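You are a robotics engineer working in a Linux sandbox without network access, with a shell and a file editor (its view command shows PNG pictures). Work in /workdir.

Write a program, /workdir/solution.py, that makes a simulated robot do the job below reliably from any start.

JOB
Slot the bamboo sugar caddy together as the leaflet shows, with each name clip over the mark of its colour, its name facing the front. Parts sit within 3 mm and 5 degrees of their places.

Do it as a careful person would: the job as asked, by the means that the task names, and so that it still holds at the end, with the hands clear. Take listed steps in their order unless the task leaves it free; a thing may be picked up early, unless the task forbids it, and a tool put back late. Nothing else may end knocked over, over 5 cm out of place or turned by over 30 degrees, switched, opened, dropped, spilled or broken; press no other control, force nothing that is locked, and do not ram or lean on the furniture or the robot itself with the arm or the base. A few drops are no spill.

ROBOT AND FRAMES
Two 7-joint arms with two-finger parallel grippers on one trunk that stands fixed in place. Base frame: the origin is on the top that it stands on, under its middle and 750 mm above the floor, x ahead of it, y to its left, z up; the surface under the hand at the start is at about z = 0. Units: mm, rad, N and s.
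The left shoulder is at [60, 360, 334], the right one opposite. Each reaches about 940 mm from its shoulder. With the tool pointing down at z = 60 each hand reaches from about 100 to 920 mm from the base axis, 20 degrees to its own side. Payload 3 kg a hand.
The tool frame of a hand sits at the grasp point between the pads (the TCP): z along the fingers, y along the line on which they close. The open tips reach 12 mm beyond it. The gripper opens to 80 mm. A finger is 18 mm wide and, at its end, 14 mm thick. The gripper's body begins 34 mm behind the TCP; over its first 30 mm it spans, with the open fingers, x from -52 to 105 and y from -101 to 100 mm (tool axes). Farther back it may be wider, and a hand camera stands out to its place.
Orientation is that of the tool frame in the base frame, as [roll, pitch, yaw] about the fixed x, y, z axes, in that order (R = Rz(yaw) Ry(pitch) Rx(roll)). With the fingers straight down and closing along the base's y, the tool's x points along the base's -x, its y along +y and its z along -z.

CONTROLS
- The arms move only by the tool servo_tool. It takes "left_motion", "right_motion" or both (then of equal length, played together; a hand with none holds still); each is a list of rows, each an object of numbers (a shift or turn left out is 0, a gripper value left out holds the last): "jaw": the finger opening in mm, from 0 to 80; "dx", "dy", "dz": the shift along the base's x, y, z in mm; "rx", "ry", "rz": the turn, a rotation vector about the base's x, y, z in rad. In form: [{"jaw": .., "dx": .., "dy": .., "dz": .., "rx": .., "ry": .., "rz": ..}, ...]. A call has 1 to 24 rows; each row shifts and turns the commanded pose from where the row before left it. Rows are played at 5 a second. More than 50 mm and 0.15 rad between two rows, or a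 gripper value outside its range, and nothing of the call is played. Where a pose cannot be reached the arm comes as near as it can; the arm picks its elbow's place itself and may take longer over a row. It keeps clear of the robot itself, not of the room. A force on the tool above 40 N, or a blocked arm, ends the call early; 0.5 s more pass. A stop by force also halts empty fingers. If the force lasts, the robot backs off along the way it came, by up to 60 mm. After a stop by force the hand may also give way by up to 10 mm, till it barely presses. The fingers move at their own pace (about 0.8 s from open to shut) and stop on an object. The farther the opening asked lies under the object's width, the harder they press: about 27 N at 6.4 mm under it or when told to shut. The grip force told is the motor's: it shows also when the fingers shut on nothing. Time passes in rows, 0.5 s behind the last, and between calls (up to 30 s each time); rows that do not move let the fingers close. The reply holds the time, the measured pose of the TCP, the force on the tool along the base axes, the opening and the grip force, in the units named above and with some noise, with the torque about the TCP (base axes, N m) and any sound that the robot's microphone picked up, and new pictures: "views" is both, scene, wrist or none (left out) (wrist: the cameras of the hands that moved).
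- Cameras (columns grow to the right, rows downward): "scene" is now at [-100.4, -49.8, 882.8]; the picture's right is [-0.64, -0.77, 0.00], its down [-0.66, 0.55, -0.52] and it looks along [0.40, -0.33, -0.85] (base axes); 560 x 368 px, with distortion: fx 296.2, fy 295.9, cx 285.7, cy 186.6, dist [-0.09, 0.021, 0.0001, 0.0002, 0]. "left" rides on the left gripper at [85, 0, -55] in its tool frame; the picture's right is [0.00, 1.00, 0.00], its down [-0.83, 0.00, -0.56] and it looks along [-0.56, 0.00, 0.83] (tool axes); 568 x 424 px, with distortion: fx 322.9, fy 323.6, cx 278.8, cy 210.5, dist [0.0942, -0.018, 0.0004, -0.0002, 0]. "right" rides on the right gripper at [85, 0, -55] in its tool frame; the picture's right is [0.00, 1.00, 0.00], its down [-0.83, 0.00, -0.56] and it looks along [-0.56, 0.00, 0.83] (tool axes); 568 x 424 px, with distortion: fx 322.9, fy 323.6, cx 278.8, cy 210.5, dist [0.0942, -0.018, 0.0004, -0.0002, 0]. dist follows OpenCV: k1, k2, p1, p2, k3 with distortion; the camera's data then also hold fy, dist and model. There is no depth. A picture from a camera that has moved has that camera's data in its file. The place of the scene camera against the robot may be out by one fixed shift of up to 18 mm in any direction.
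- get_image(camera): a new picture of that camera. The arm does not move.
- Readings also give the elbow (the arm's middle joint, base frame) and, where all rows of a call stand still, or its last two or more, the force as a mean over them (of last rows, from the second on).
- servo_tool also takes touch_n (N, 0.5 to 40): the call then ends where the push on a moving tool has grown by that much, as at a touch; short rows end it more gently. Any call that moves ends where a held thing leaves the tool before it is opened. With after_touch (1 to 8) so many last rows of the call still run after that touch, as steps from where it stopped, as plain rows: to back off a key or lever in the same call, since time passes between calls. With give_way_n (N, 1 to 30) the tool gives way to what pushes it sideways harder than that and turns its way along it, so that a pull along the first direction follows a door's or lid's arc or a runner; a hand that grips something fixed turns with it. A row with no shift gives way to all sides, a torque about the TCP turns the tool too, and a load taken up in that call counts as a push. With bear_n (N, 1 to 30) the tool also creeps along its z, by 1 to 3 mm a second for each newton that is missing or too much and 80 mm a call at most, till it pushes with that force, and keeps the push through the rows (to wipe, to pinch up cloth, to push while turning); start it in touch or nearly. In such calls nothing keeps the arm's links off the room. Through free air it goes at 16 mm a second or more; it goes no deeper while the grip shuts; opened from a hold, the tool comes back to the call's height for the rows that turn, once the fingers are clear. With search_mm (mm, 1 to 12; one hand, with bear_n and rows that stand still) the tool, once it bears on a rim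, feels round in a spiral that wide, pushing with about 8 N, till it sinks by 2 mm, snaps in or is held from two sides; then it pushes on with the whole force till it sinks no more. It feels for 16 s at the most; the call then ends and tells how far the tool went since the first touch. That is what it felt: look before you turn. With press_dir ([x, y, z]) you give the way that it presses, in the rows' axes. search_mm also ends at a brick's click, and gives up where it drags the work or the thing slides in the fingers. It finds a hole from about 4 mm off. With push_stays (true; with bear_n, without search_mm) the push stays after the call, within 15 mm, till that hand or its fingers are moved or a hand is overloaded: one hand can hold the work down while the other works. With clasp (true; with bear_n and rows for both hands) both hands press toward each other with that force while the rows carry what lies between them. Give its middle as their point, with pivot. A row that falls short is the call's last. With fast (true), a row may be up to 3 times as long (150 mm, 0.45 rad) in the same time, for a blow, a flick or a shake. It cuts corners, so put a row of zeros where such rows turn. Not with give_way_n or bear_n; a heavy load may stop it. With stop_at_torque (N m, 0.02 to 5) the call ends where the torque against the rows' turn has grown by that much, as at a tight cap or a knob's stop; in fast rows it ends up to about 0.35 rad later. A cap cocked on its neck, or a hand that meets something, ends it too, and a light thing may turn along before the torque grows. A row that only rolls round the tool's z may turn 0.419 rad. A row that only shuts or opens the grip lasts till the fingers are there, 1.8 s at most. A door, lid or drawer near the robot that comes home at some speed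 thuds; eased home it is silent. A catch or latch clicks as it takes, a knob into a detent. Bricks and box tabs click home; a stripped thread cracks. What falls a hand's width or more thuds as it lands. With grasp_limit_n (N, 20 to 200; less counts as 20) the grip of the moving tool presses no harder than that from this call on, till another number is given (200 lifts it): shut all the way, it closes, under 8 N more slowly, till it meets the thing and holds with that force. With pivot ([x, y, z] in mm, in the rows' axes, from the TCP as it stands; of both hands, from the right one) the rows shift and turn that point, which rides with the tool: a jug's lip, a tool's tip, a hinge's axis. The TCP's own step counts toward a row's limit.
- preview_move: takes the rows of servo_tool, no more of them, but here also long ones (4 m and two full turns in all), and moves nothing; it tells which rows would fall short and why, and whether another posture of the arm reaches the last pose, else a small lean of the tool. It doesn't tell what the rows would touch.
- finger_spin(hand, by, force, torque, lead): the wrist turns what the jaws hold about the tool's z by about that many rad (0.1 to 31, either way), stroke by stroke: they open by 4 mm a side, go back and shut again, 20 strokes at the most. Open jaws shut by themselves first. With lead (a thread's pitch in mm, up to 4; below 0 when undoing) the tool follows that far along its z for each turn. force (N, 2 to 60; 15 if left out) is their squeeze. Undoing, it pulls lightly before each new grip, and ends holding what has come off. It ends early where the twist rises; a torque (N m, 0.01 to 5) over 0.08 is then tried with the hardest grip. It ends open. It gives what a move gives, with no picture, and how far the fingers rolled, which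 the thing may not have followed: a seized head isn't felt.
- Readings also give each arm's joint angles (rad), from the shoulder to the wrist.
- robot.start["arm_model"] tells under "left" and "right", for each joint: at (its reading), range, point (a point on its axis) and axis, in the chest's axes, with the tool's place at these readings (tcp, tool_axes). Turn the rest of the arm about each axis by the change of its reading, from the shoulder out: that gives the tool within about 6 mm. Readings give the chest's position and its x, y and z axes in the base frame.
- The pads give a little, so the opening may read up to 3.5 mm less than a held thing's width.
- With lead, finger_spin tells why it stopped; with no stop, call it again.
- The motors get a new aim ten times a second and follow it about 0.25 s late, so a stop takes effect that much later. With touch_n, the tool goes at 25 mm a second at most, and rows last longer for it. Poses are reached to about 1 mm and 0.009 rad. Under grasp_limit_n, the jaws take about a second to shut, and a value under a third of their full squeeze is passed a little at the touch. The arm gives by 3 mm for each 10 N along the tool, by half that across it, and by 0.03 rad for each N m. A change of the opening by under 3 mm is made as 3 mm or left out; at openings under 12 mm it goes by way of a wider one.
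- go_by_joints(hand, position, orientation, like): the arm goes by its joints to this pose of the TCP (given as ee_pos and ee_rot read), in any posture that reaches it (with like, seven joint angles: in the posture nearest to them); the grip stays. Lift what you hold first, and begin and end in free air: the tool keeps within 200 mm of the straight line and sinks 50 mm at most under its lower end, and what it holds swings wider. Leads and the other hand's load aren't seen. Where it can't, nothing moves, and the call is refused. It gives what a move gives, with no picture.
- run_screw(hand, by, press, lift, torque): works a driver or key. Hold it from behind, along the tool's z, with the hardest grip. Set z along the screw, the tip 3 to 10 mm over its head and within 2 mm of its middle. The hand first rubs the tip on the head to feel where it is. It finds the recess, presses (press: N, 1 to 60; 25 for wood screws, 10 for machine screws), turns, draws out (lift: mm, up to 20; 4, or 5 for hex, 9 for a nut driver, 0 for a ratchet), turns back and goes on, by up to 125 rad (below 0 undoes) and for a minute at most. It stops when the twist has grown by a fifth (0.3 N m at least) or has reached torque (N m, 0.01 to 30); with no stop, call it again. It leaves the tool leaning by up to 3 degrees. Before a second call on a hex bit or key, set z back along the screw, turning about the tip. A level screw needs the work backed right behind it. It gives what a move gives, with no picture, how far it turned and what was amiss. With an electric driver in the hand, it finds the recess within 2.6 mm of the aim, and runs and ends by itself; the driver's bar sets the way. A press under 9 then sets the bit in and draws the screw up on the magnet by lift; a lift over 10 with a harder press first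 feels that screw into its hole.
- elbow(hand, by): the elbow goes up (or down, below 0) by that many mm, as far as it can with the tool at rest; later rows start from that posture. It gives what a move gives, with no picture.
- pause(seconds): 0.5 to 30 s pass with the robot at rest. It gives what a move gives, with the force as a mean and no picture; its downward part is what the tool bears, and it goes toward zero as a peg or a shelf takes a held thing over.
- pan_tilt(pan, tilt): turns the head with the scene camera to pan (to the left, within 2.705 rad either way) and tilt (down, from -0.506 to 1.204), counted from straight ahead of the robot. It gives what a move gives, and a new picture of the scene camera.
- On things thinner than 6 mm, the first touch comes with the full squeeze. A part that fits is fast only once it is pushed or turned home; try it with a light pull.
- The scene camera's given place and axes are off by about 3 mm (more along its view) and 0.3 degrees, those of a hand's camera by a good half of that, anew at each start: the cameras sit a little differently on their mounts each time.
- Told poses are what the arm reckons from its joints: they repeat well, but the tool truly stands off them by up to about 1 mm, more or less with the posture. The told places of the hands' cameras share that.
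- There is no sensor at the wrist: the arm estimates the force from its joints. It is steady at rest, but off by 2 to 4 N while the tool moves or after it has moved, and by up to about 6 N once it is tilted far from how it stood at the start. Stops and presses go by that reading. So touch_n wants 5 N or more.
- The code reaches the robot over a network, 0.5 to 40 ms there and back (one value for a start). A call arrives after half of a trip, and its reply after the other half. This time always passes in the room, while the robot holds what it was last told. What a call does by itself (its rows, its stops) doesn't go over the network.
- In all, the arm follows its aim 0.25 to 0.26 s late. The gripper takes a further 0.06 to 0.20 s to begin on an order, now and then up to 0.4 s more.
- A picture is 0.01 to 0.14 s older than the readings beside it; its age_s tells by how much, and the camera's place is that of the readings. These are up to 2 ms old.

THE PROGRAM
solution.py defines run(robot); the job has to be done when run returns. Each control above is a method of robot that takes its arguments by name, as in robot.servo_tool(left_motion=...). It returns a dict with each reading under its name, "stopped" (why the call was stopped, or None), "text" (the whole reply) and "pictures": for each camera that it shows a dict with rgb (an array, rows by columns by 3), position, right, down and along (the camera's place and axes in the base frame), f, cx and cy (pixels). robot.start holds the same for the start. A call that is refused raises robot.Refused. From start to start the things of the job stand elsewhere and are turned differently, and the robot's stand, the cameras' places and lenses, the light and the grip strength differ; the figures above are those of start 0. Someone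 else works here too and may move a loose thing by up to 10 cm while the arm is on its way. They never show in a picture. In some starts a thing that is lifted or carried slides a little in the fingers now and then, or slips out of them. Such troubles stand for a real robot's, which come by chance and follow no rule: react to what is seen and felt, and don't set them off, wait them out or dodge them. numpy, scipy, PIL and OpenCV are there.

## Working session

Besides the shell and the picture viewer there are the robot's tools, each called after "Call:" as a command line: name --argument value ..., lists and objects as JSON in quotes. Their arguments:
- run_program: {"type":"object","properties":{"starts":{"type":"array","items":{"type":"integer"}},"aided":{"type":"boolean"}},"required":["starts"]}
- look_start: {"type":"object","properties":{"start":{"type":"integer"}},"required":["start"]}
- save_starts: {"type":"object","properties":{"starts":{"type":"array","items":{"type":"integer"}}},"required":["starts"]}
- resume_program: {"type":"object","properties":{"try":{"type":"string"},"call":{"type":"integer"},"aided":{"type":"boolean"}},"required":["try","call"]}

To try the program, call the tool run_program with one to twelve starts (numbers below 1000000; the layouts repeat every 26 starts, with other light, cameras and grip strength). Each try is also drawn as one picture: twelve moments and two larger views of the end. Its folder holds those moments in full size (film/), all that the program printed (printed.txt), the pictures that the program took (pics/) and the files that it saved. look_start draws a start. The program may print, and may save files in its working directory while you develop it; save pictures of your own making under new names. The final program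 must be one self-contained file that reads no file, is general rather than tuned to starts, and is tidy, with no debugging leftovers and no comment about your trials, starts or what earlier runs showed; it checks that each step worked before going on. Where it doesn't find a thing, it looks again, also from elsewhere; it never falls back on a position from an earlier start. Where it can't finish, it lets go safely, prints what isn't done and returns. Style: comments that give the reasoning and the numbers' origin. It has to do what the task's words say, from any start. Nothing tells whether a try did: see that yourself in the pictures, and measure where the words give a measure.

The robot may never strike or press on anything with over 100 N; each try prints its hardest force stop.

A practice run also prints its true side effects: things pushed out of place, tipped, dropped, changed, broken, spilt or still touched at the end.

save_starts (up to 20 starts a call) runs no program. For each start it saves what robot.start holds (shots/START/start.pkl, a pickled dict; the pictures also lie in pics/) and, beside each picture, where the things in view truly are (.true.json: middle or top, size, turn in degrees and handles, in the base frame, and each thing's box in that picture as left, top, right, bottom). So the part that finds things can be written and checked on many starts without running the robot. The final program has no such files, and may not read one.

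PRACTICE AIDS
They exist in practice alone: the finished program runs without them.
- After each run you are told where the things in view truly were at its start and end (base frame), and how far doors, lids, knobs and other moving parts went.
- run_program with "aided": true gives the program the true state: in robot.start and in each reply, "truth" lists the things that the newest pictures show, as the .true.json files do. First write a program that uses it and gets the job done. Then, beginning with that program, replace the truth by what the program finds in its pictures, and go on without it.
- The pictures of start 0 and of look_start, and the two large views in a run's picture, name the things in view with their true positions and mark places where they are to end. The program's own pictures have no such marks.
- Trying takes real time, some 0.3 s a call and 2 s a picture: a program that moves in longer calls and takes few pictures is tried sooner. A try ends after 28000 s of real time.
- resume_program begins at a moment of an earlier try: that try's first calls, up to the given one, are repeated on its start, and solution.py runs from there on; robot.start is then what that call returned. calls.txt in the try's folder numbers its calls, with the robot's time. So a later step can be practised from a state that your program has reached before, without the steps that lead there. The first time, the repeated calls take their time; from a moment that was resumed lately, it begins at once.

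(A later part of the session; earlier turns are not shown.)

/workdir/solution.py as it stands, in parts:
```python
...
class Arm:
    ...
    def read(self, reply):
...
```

View /workdir/pics/ends044.png

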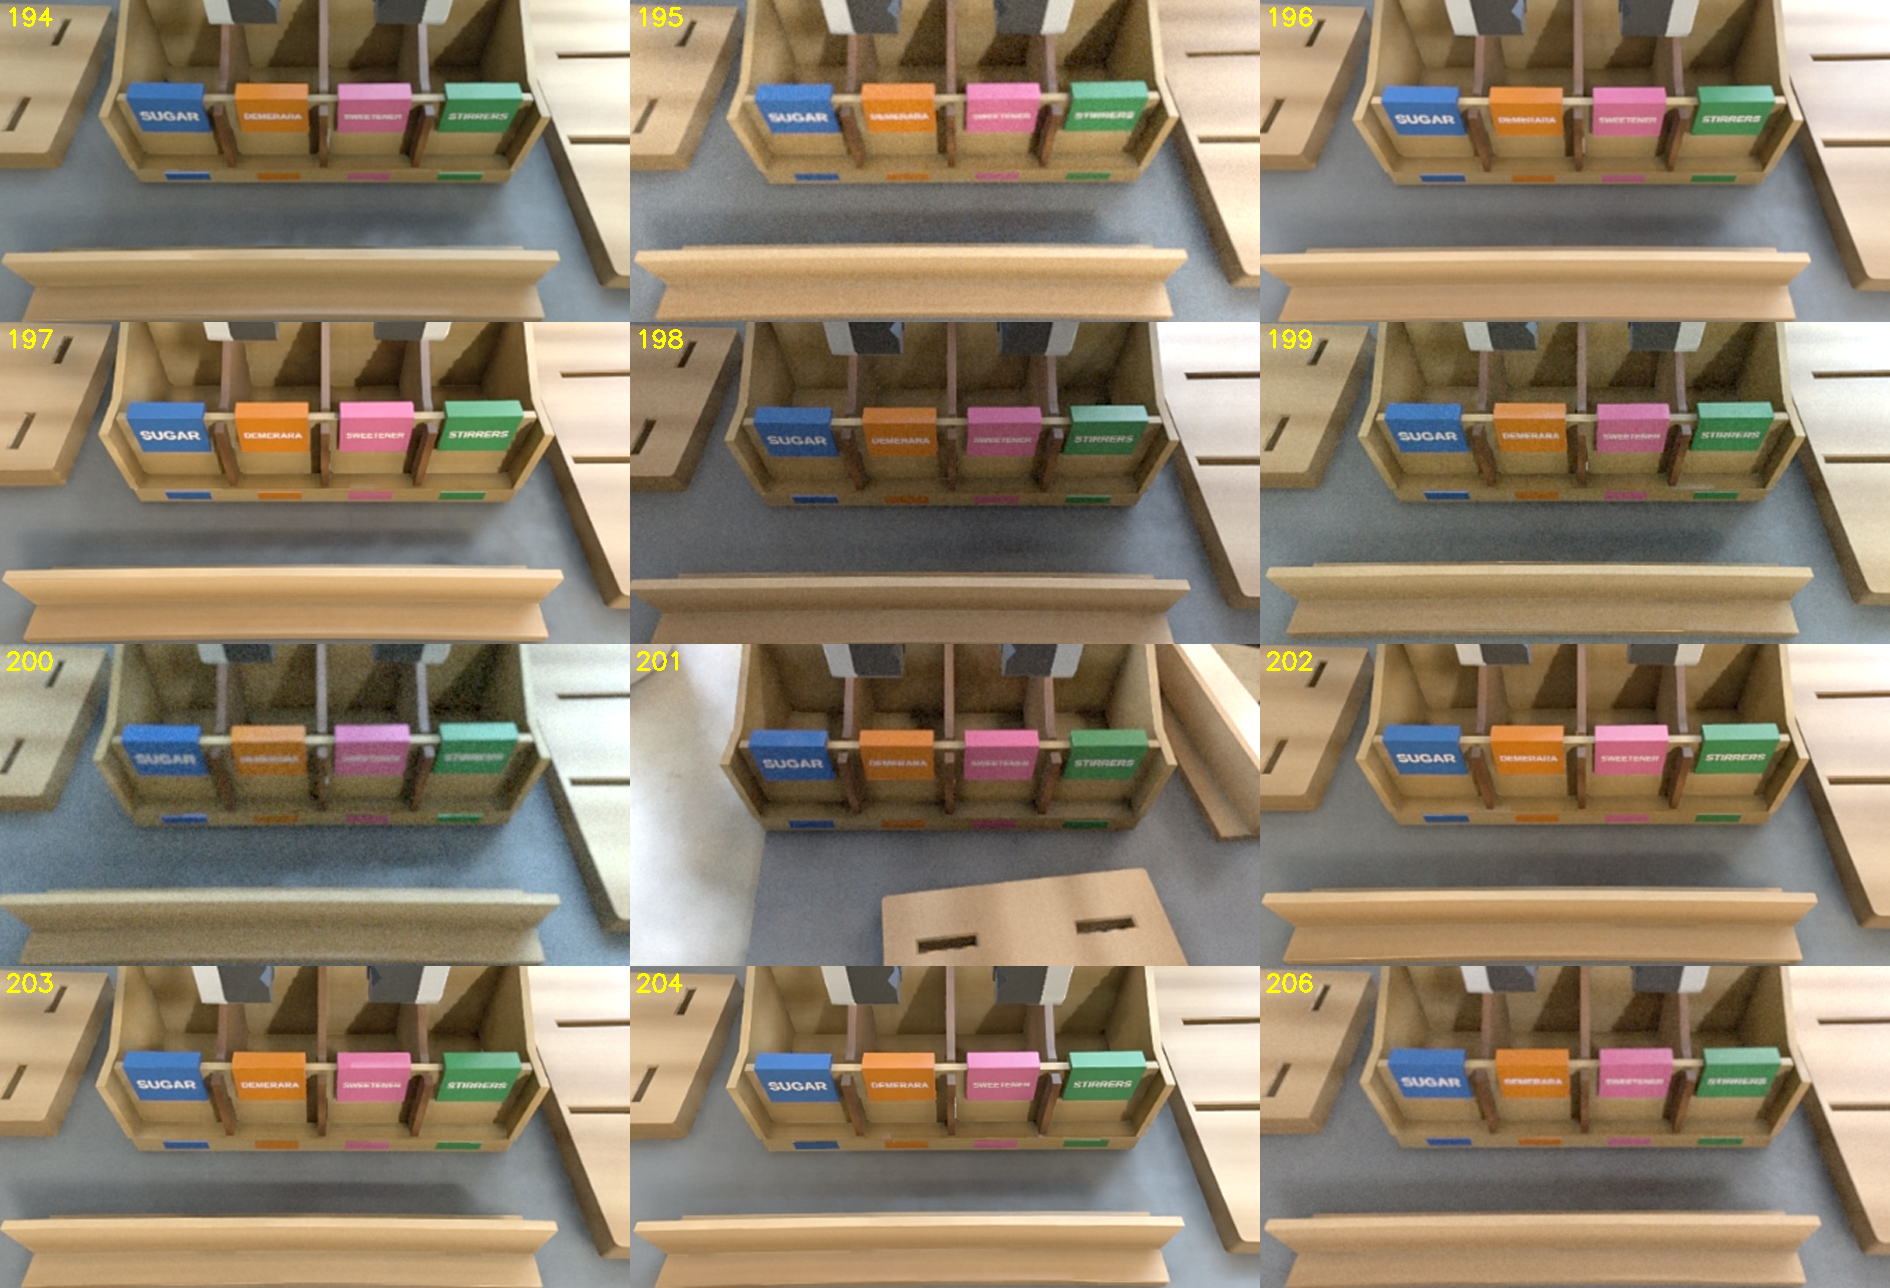

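View /workdir/pics/signs.png

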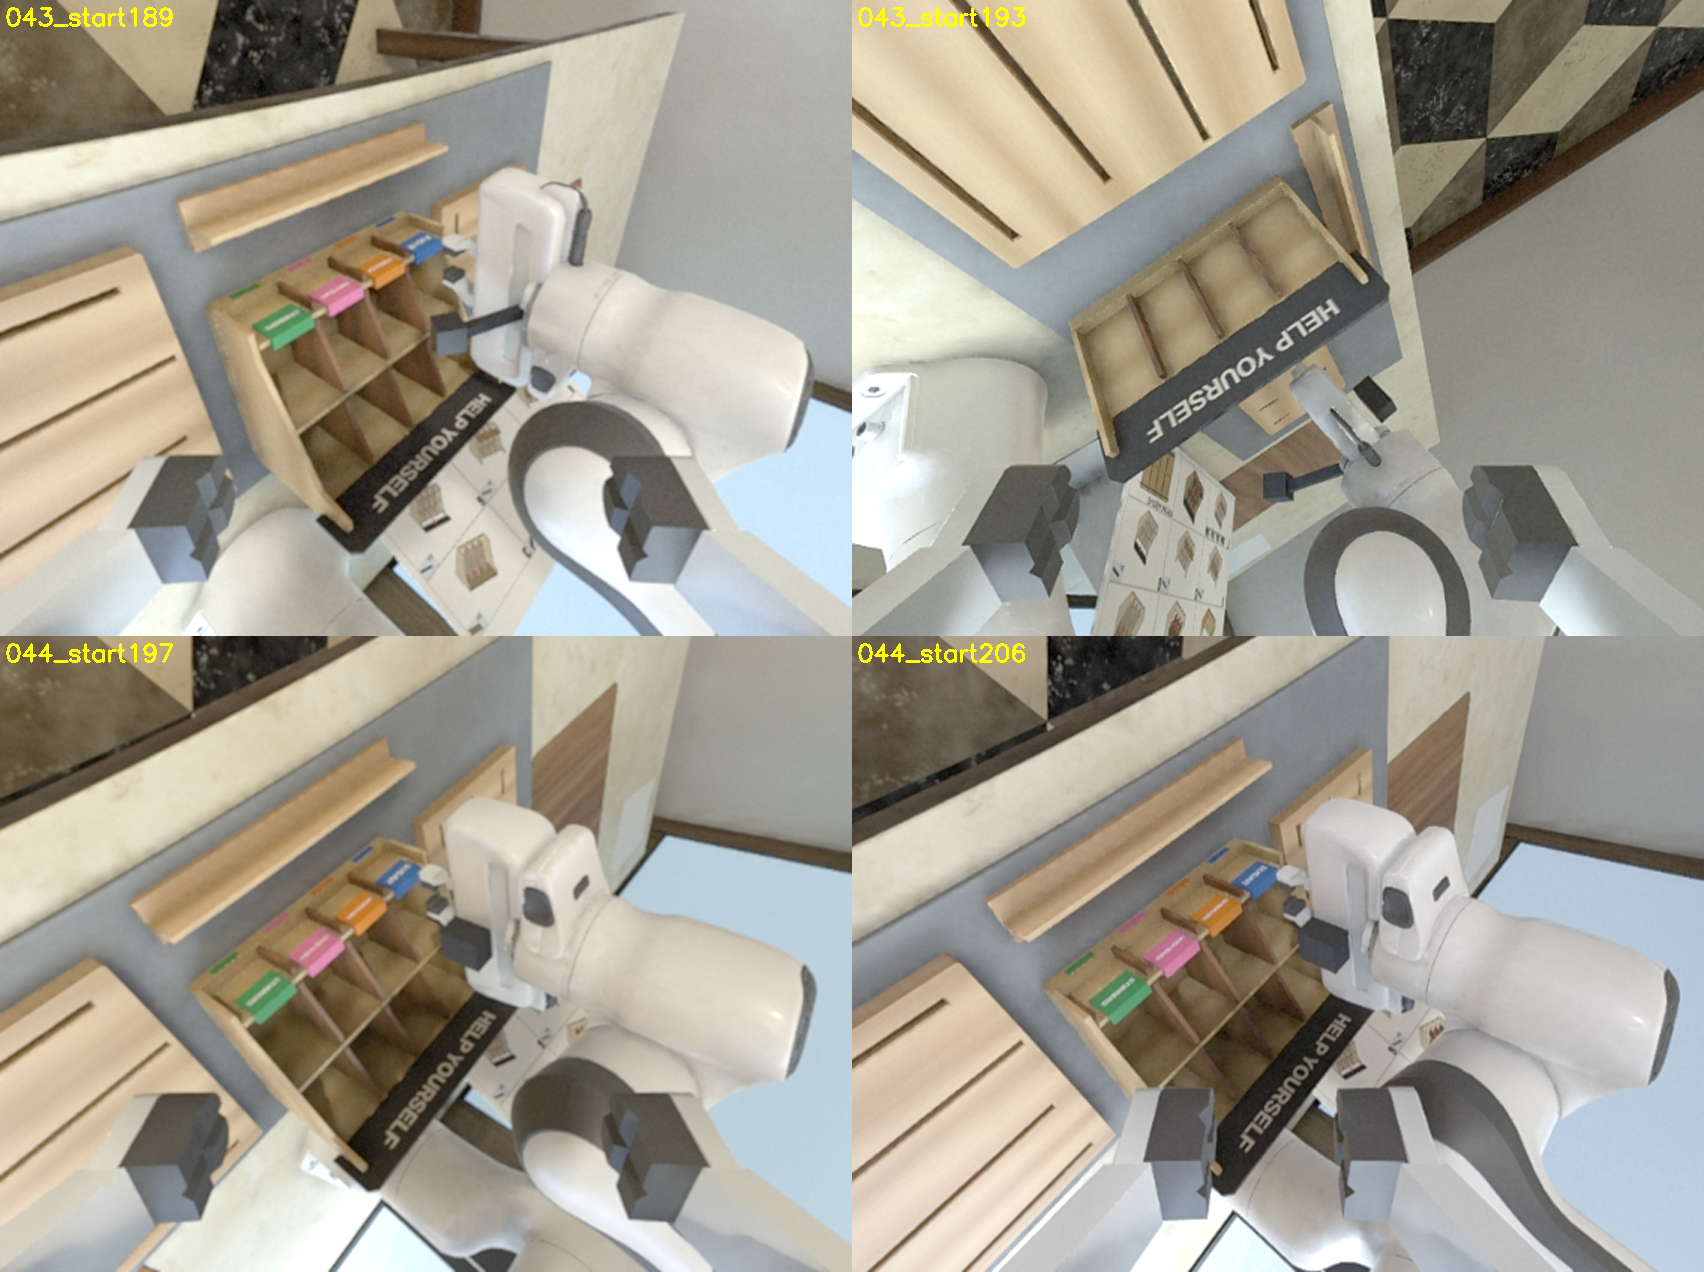

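View /workdir/runs/044_start206/film.png

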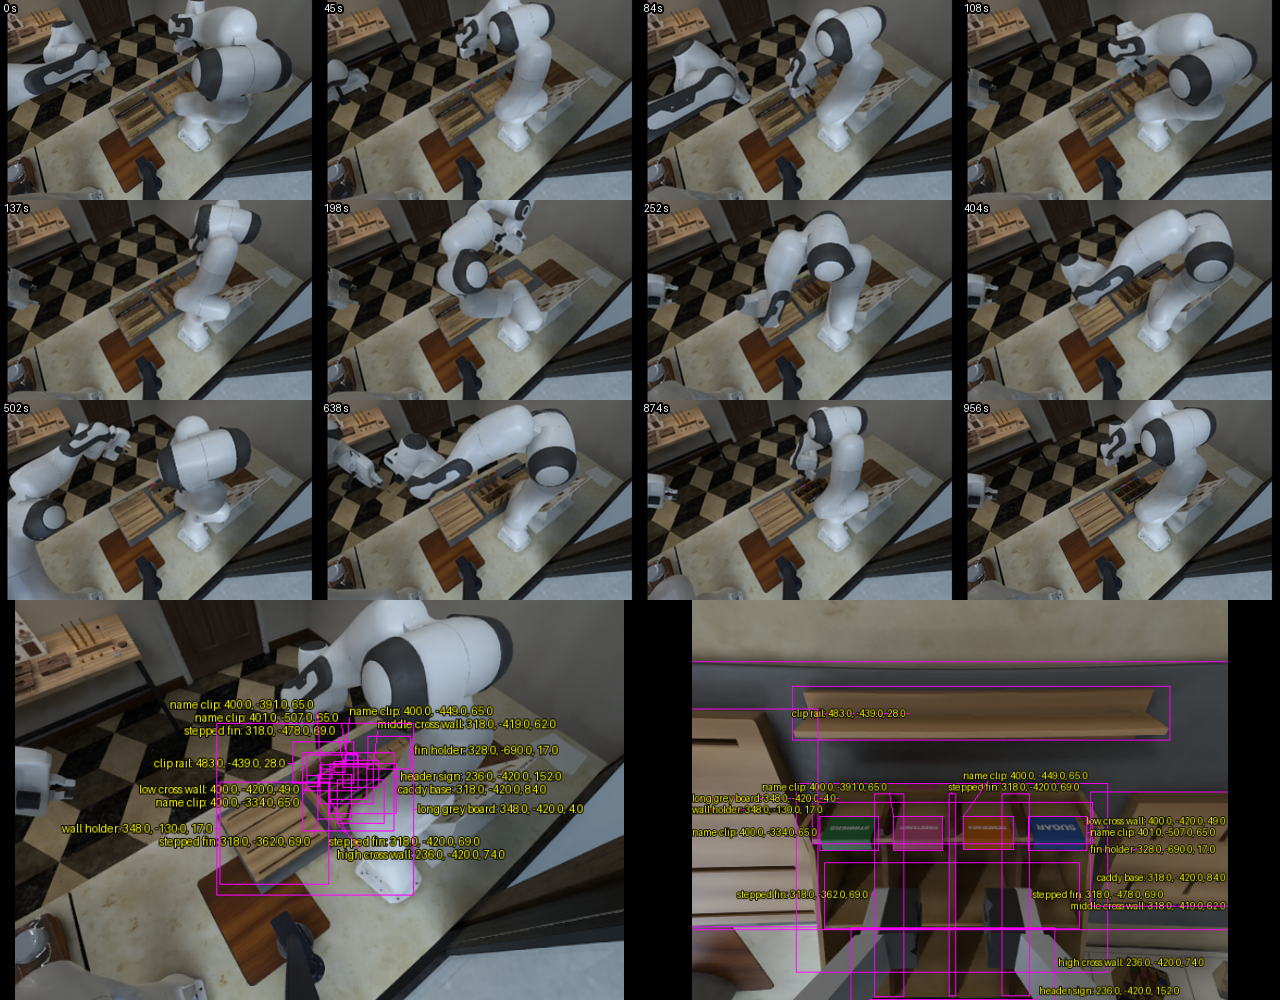

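```bash
cd /workdir && python3 - <<'E'
import numpy as np
# base; 3 fins; low, middle, high wall; sign; 4 clips (x, y, turn), as reported at the end of each try
D = {
182:"276 -513 88|275 -571 178|277 -514 178|278 -456 178|359 -516 88|276 -514 -92|194 -511 -92|195 -511 -92|356 -603 88|358 -546 89|360 -487 88|361 -430 88",
183:"325 -464 91|327 -522 -179|325 -464 -179|324 -406 -179|407 -462 91|325 -464 -89|244 -465 -89|243 -466 -89|410 -548 91|408 -491 91|407 -434 92|405 -376 92",
184:"361 -514 91|361 -572 -179|361 -514 -179|360 -456 -179|443 -513 91|361 -514 -90|279 -516 -89|279 -516 -89|444 -601 91|443 -542 90|443 -486 91|442 -427 90",
185:"314 -423 88|312 -481 178|314 -423 178|316 -365 178|396 -425 88|314 -423 -92|232 -420 -92|232 -420 -92|393 -512 89|395 -454 88|397 -397 88|398 -339 88",
186:"380 -456 90|380 -514 180|380 -456 180|381 -398 180|462 -456 90|380 -457 89|298 -456 -90|298 -456 -90|462 -544 90|461 -486 90|462 -428 90|462 -370 90",
187:"368 -471 87|366 -529 178|369 -471 178|371 -413 178|450 -474 88|369 -471 -92|287 -468 -93|287 -467 -93|446 -561 87|449 -504 88|452 -446 88|454 -389 87",
188:"338 -480 90|338 -538 -179|338 -480 -179|338 -422 -179|419 -479 90|337 -481 -90|255 -482 -90|256 -481 -90|420 -568 91|419 -509 90|419 -451 90|419 -394 90",
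189:"338 -502 92|341 -560 -178|339 -501 -178|336 -443 -178|420 -498 92|339 -501 -88|257 -504 -88|257 -505 -88|424 -586 93|421 -527 92|419 -470 92|417 -413 93",
190:"362 -488 89|361 -546 179|362 -487 179|363 -430 179|444 -489 89|362 -488 -91|280 -487 -91|280 -487 -91|443 -576 89|443 -517 89|444 -460 89|445 -403 89",
191:"331 -476 90|331 -534 -180|331 -476 -180|331 -418 -180|413 -476 90|331 -477 -90|249 -477 -90|249 -477 -90|413 -564 90|413 -505 90|413 -448 90|413 -391 90",
192:"313 -463 90|313 -521 180|313 -463 180|313 -405 180|395 -464 90|313 -463 -90|230 -463 -90|231 -464 -90|395 -551 90|395 -493 90|395 -435 90|394 -377 90",
193:"325 -417 3|267 -420 94|325 -417 94|383 -413 93|330 -498 3|325 -416 3|320 -334 3|320 -335 4|242 -504 4|301 -500 3|359 -497 3|417 -493 3",
194:"363 -469 88|361 -527 178|363 -469 178|365 -411 178|445 -472 88|363 -469 -92|282 -467 -92|281 -467 -92|442 -559 88|444 -501 88|446 -444 89|448 -385 88",
195:"298 -503 91|299 -561 -179|298 -503 -180|297 -445 -180|379 -503 91|297 -503 -89|216 -504 -89|215 -504 -89|381 -589 91|380 -532 91|379 -473 91|378 -415 91",
196:"379 -517 91|380 -575 -179|379 -517 -179|378 -459 -179|461 -516 91|379 -517 -89|297 -519 -89|297 -519 -89|463 -603 90|462 -545 91|461 -487 91|460 -429 91",
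197:"310 -412 90|311 -470 -180|311 -412 -180|310 -354 -180|393 -412 -89|311 -412 -90|229 -413 -90|229 -413 -90|394 -499 91|393 -441 91|393 -384 91|392 -326 91",
198:"392 -457 92|394 -515 -178|392 -457 -178|390 -399 -178|474 -454 92|392 -458 -88|310 -460 -88|310 -460 -88|477 -542 91|475 -484 92|473 -426 92|471 -369 92",
199:"374 -495 91|375 -553 -179|374 -495 -179|373 -437 -179|456 -494 91|374 -495 -89|292 -496 -89|292 -496 -89|457 -582 91|456 -523 91|456 -465 91|455 -409 91",
200:"325 -486 90|326 -544 -179|326 -486 -179|325 -428 -179|408 -485 90|326 -486 -89|244 -487 -90|244 -487 -90|409 -573 90|408 -515 90|408 -458 90|407 -400 91",
201:"362 -496 -7|305 -489 83|362 -496 83|420 -504 83|353 -577 -7|363 -496 -7|373 -415 -7|373 -415 -7|265 -566 -7|323 -573 -7|381 -581 -7|438 -588 -7",
202:"340 -413 91|341 -471 -179|340 -413 -179|339 -355 -179|421 -412 91|340 -413 -89|258 -414 -89|257 -415 -89|423 -499 91|422 -442 91|421 -384 91|419 -325 91",
203:"313 -456 89|312 -514 179|314 -456 179|315 -398 179|395 -457 88|313 -456 -91|231 -454 -91|231 -454 -91|393 -545 89|394 -487 89|396 -429 89|397 -370 89",
204:"328 -429 89|327 -487 179|328 -429 179|329 -371 179|410 -430 89|328 -429 -91|246 -428 -91|246 -427 -91|408 -517 89|409 -459 89|410 -401 89|412 -344 89",
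206:"318 -420 90|318 -478 -180|318 -420 -180|318 -362 -180|400 -420 90|318 -419 90|236 -420 -90|236 -420 90|401 -507 90|400 -449 90|400 -391 90|400 -334 90"}
want = np.array([(0,-58),(0,0),(0,58),(82,0),(0,0),(-82,0),(-82,0),(82,-87),(82,-29),(82,29),(82,87)])
out = []
for s, t in D.items():
    a = np.array([r.split() for r in t.split('|')], float); h = np.radians(a[0,2]-90)
    loc = (a[1:,:2]-a[0,:2]) @ np.array([[np.cos(h),-np.sin(h)],[np.sin(h),np.cos(h)]])
    out.append((s, round(float(np.linalg.norm(loc-want,axis=1).max()),1), float(np.abs((a[1:,2]-a[0,2]+45)%90-45).max())))
print(out); print('worst mm', max(o[1] for o in out), 'worst deg', max(o[2] for o in out), 'tries', len(out))
import ast, re
src = open('solution.py').read(); tree = ast.parse(src)
names = [n.name for n in ast.walk(tree) if isinstance(n,(ast.FunctionDef,ast.ClassDef))] + [t.id for n in tree.body if isinstance(n,ast.Assign) for t in ast.walk(n.targets[0]) if isinstance(t,ast.Name)]
print('unused:', [n for n in names if len(re.findall(r'\b'+n+r'\b', src))<2 and n!='__init__'])
E
grep -nE "open\(|pickle|truth|imwrite|np\.load|SEED|debug|TODO|trial|start [0-9]|earlier run" solution.py; grep -n "print(" solution.py; md5sum solution.py
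```

```text
[(182, 1.6, 1.0), (183, 2.2, 1.0), (184, 2.5, 1.0), (185, 1.0, 1.0), (186, 1.4, 1.0), (187, 1.6, 1.0), (188, 2.2, 1.0), (189, 1.4, 1.0), (190, 1.5, 0.0), (191, 2.0, 0.0), (192, 1.4, 0.0), (193, 1.6, 1.0), (194, 1.3, 1.0), (195, 1.7, 1.0), (196, 0.7, 1.0), (197, 2.0, 1.0), (198, 1.8, 1.0), (199, 2.5, 0.0), (200, 2.0, 1.0), (201, 1.1, 0.0), (202, 1.5, 0.0), (203, 1.0, 1.0), (204, 0.7, 0.0), (206, 1.0, 0.0)]
worst mm 2.5 worst deg 1.0 tries 24
unused: ['run']
1789:                print(f"Trouble with the {subject}: {trouble}")
1837:            print(f"The {part.name} is left out for now: {reason}")
1865:        print(f"The job is broken off: {reason}")
1869:    print(f"Not in place: {', '.join(undone)}." if undone else "All parts were seen in their places.")
47b72475f0174ca4019a831e0f33839e  solution.py
```

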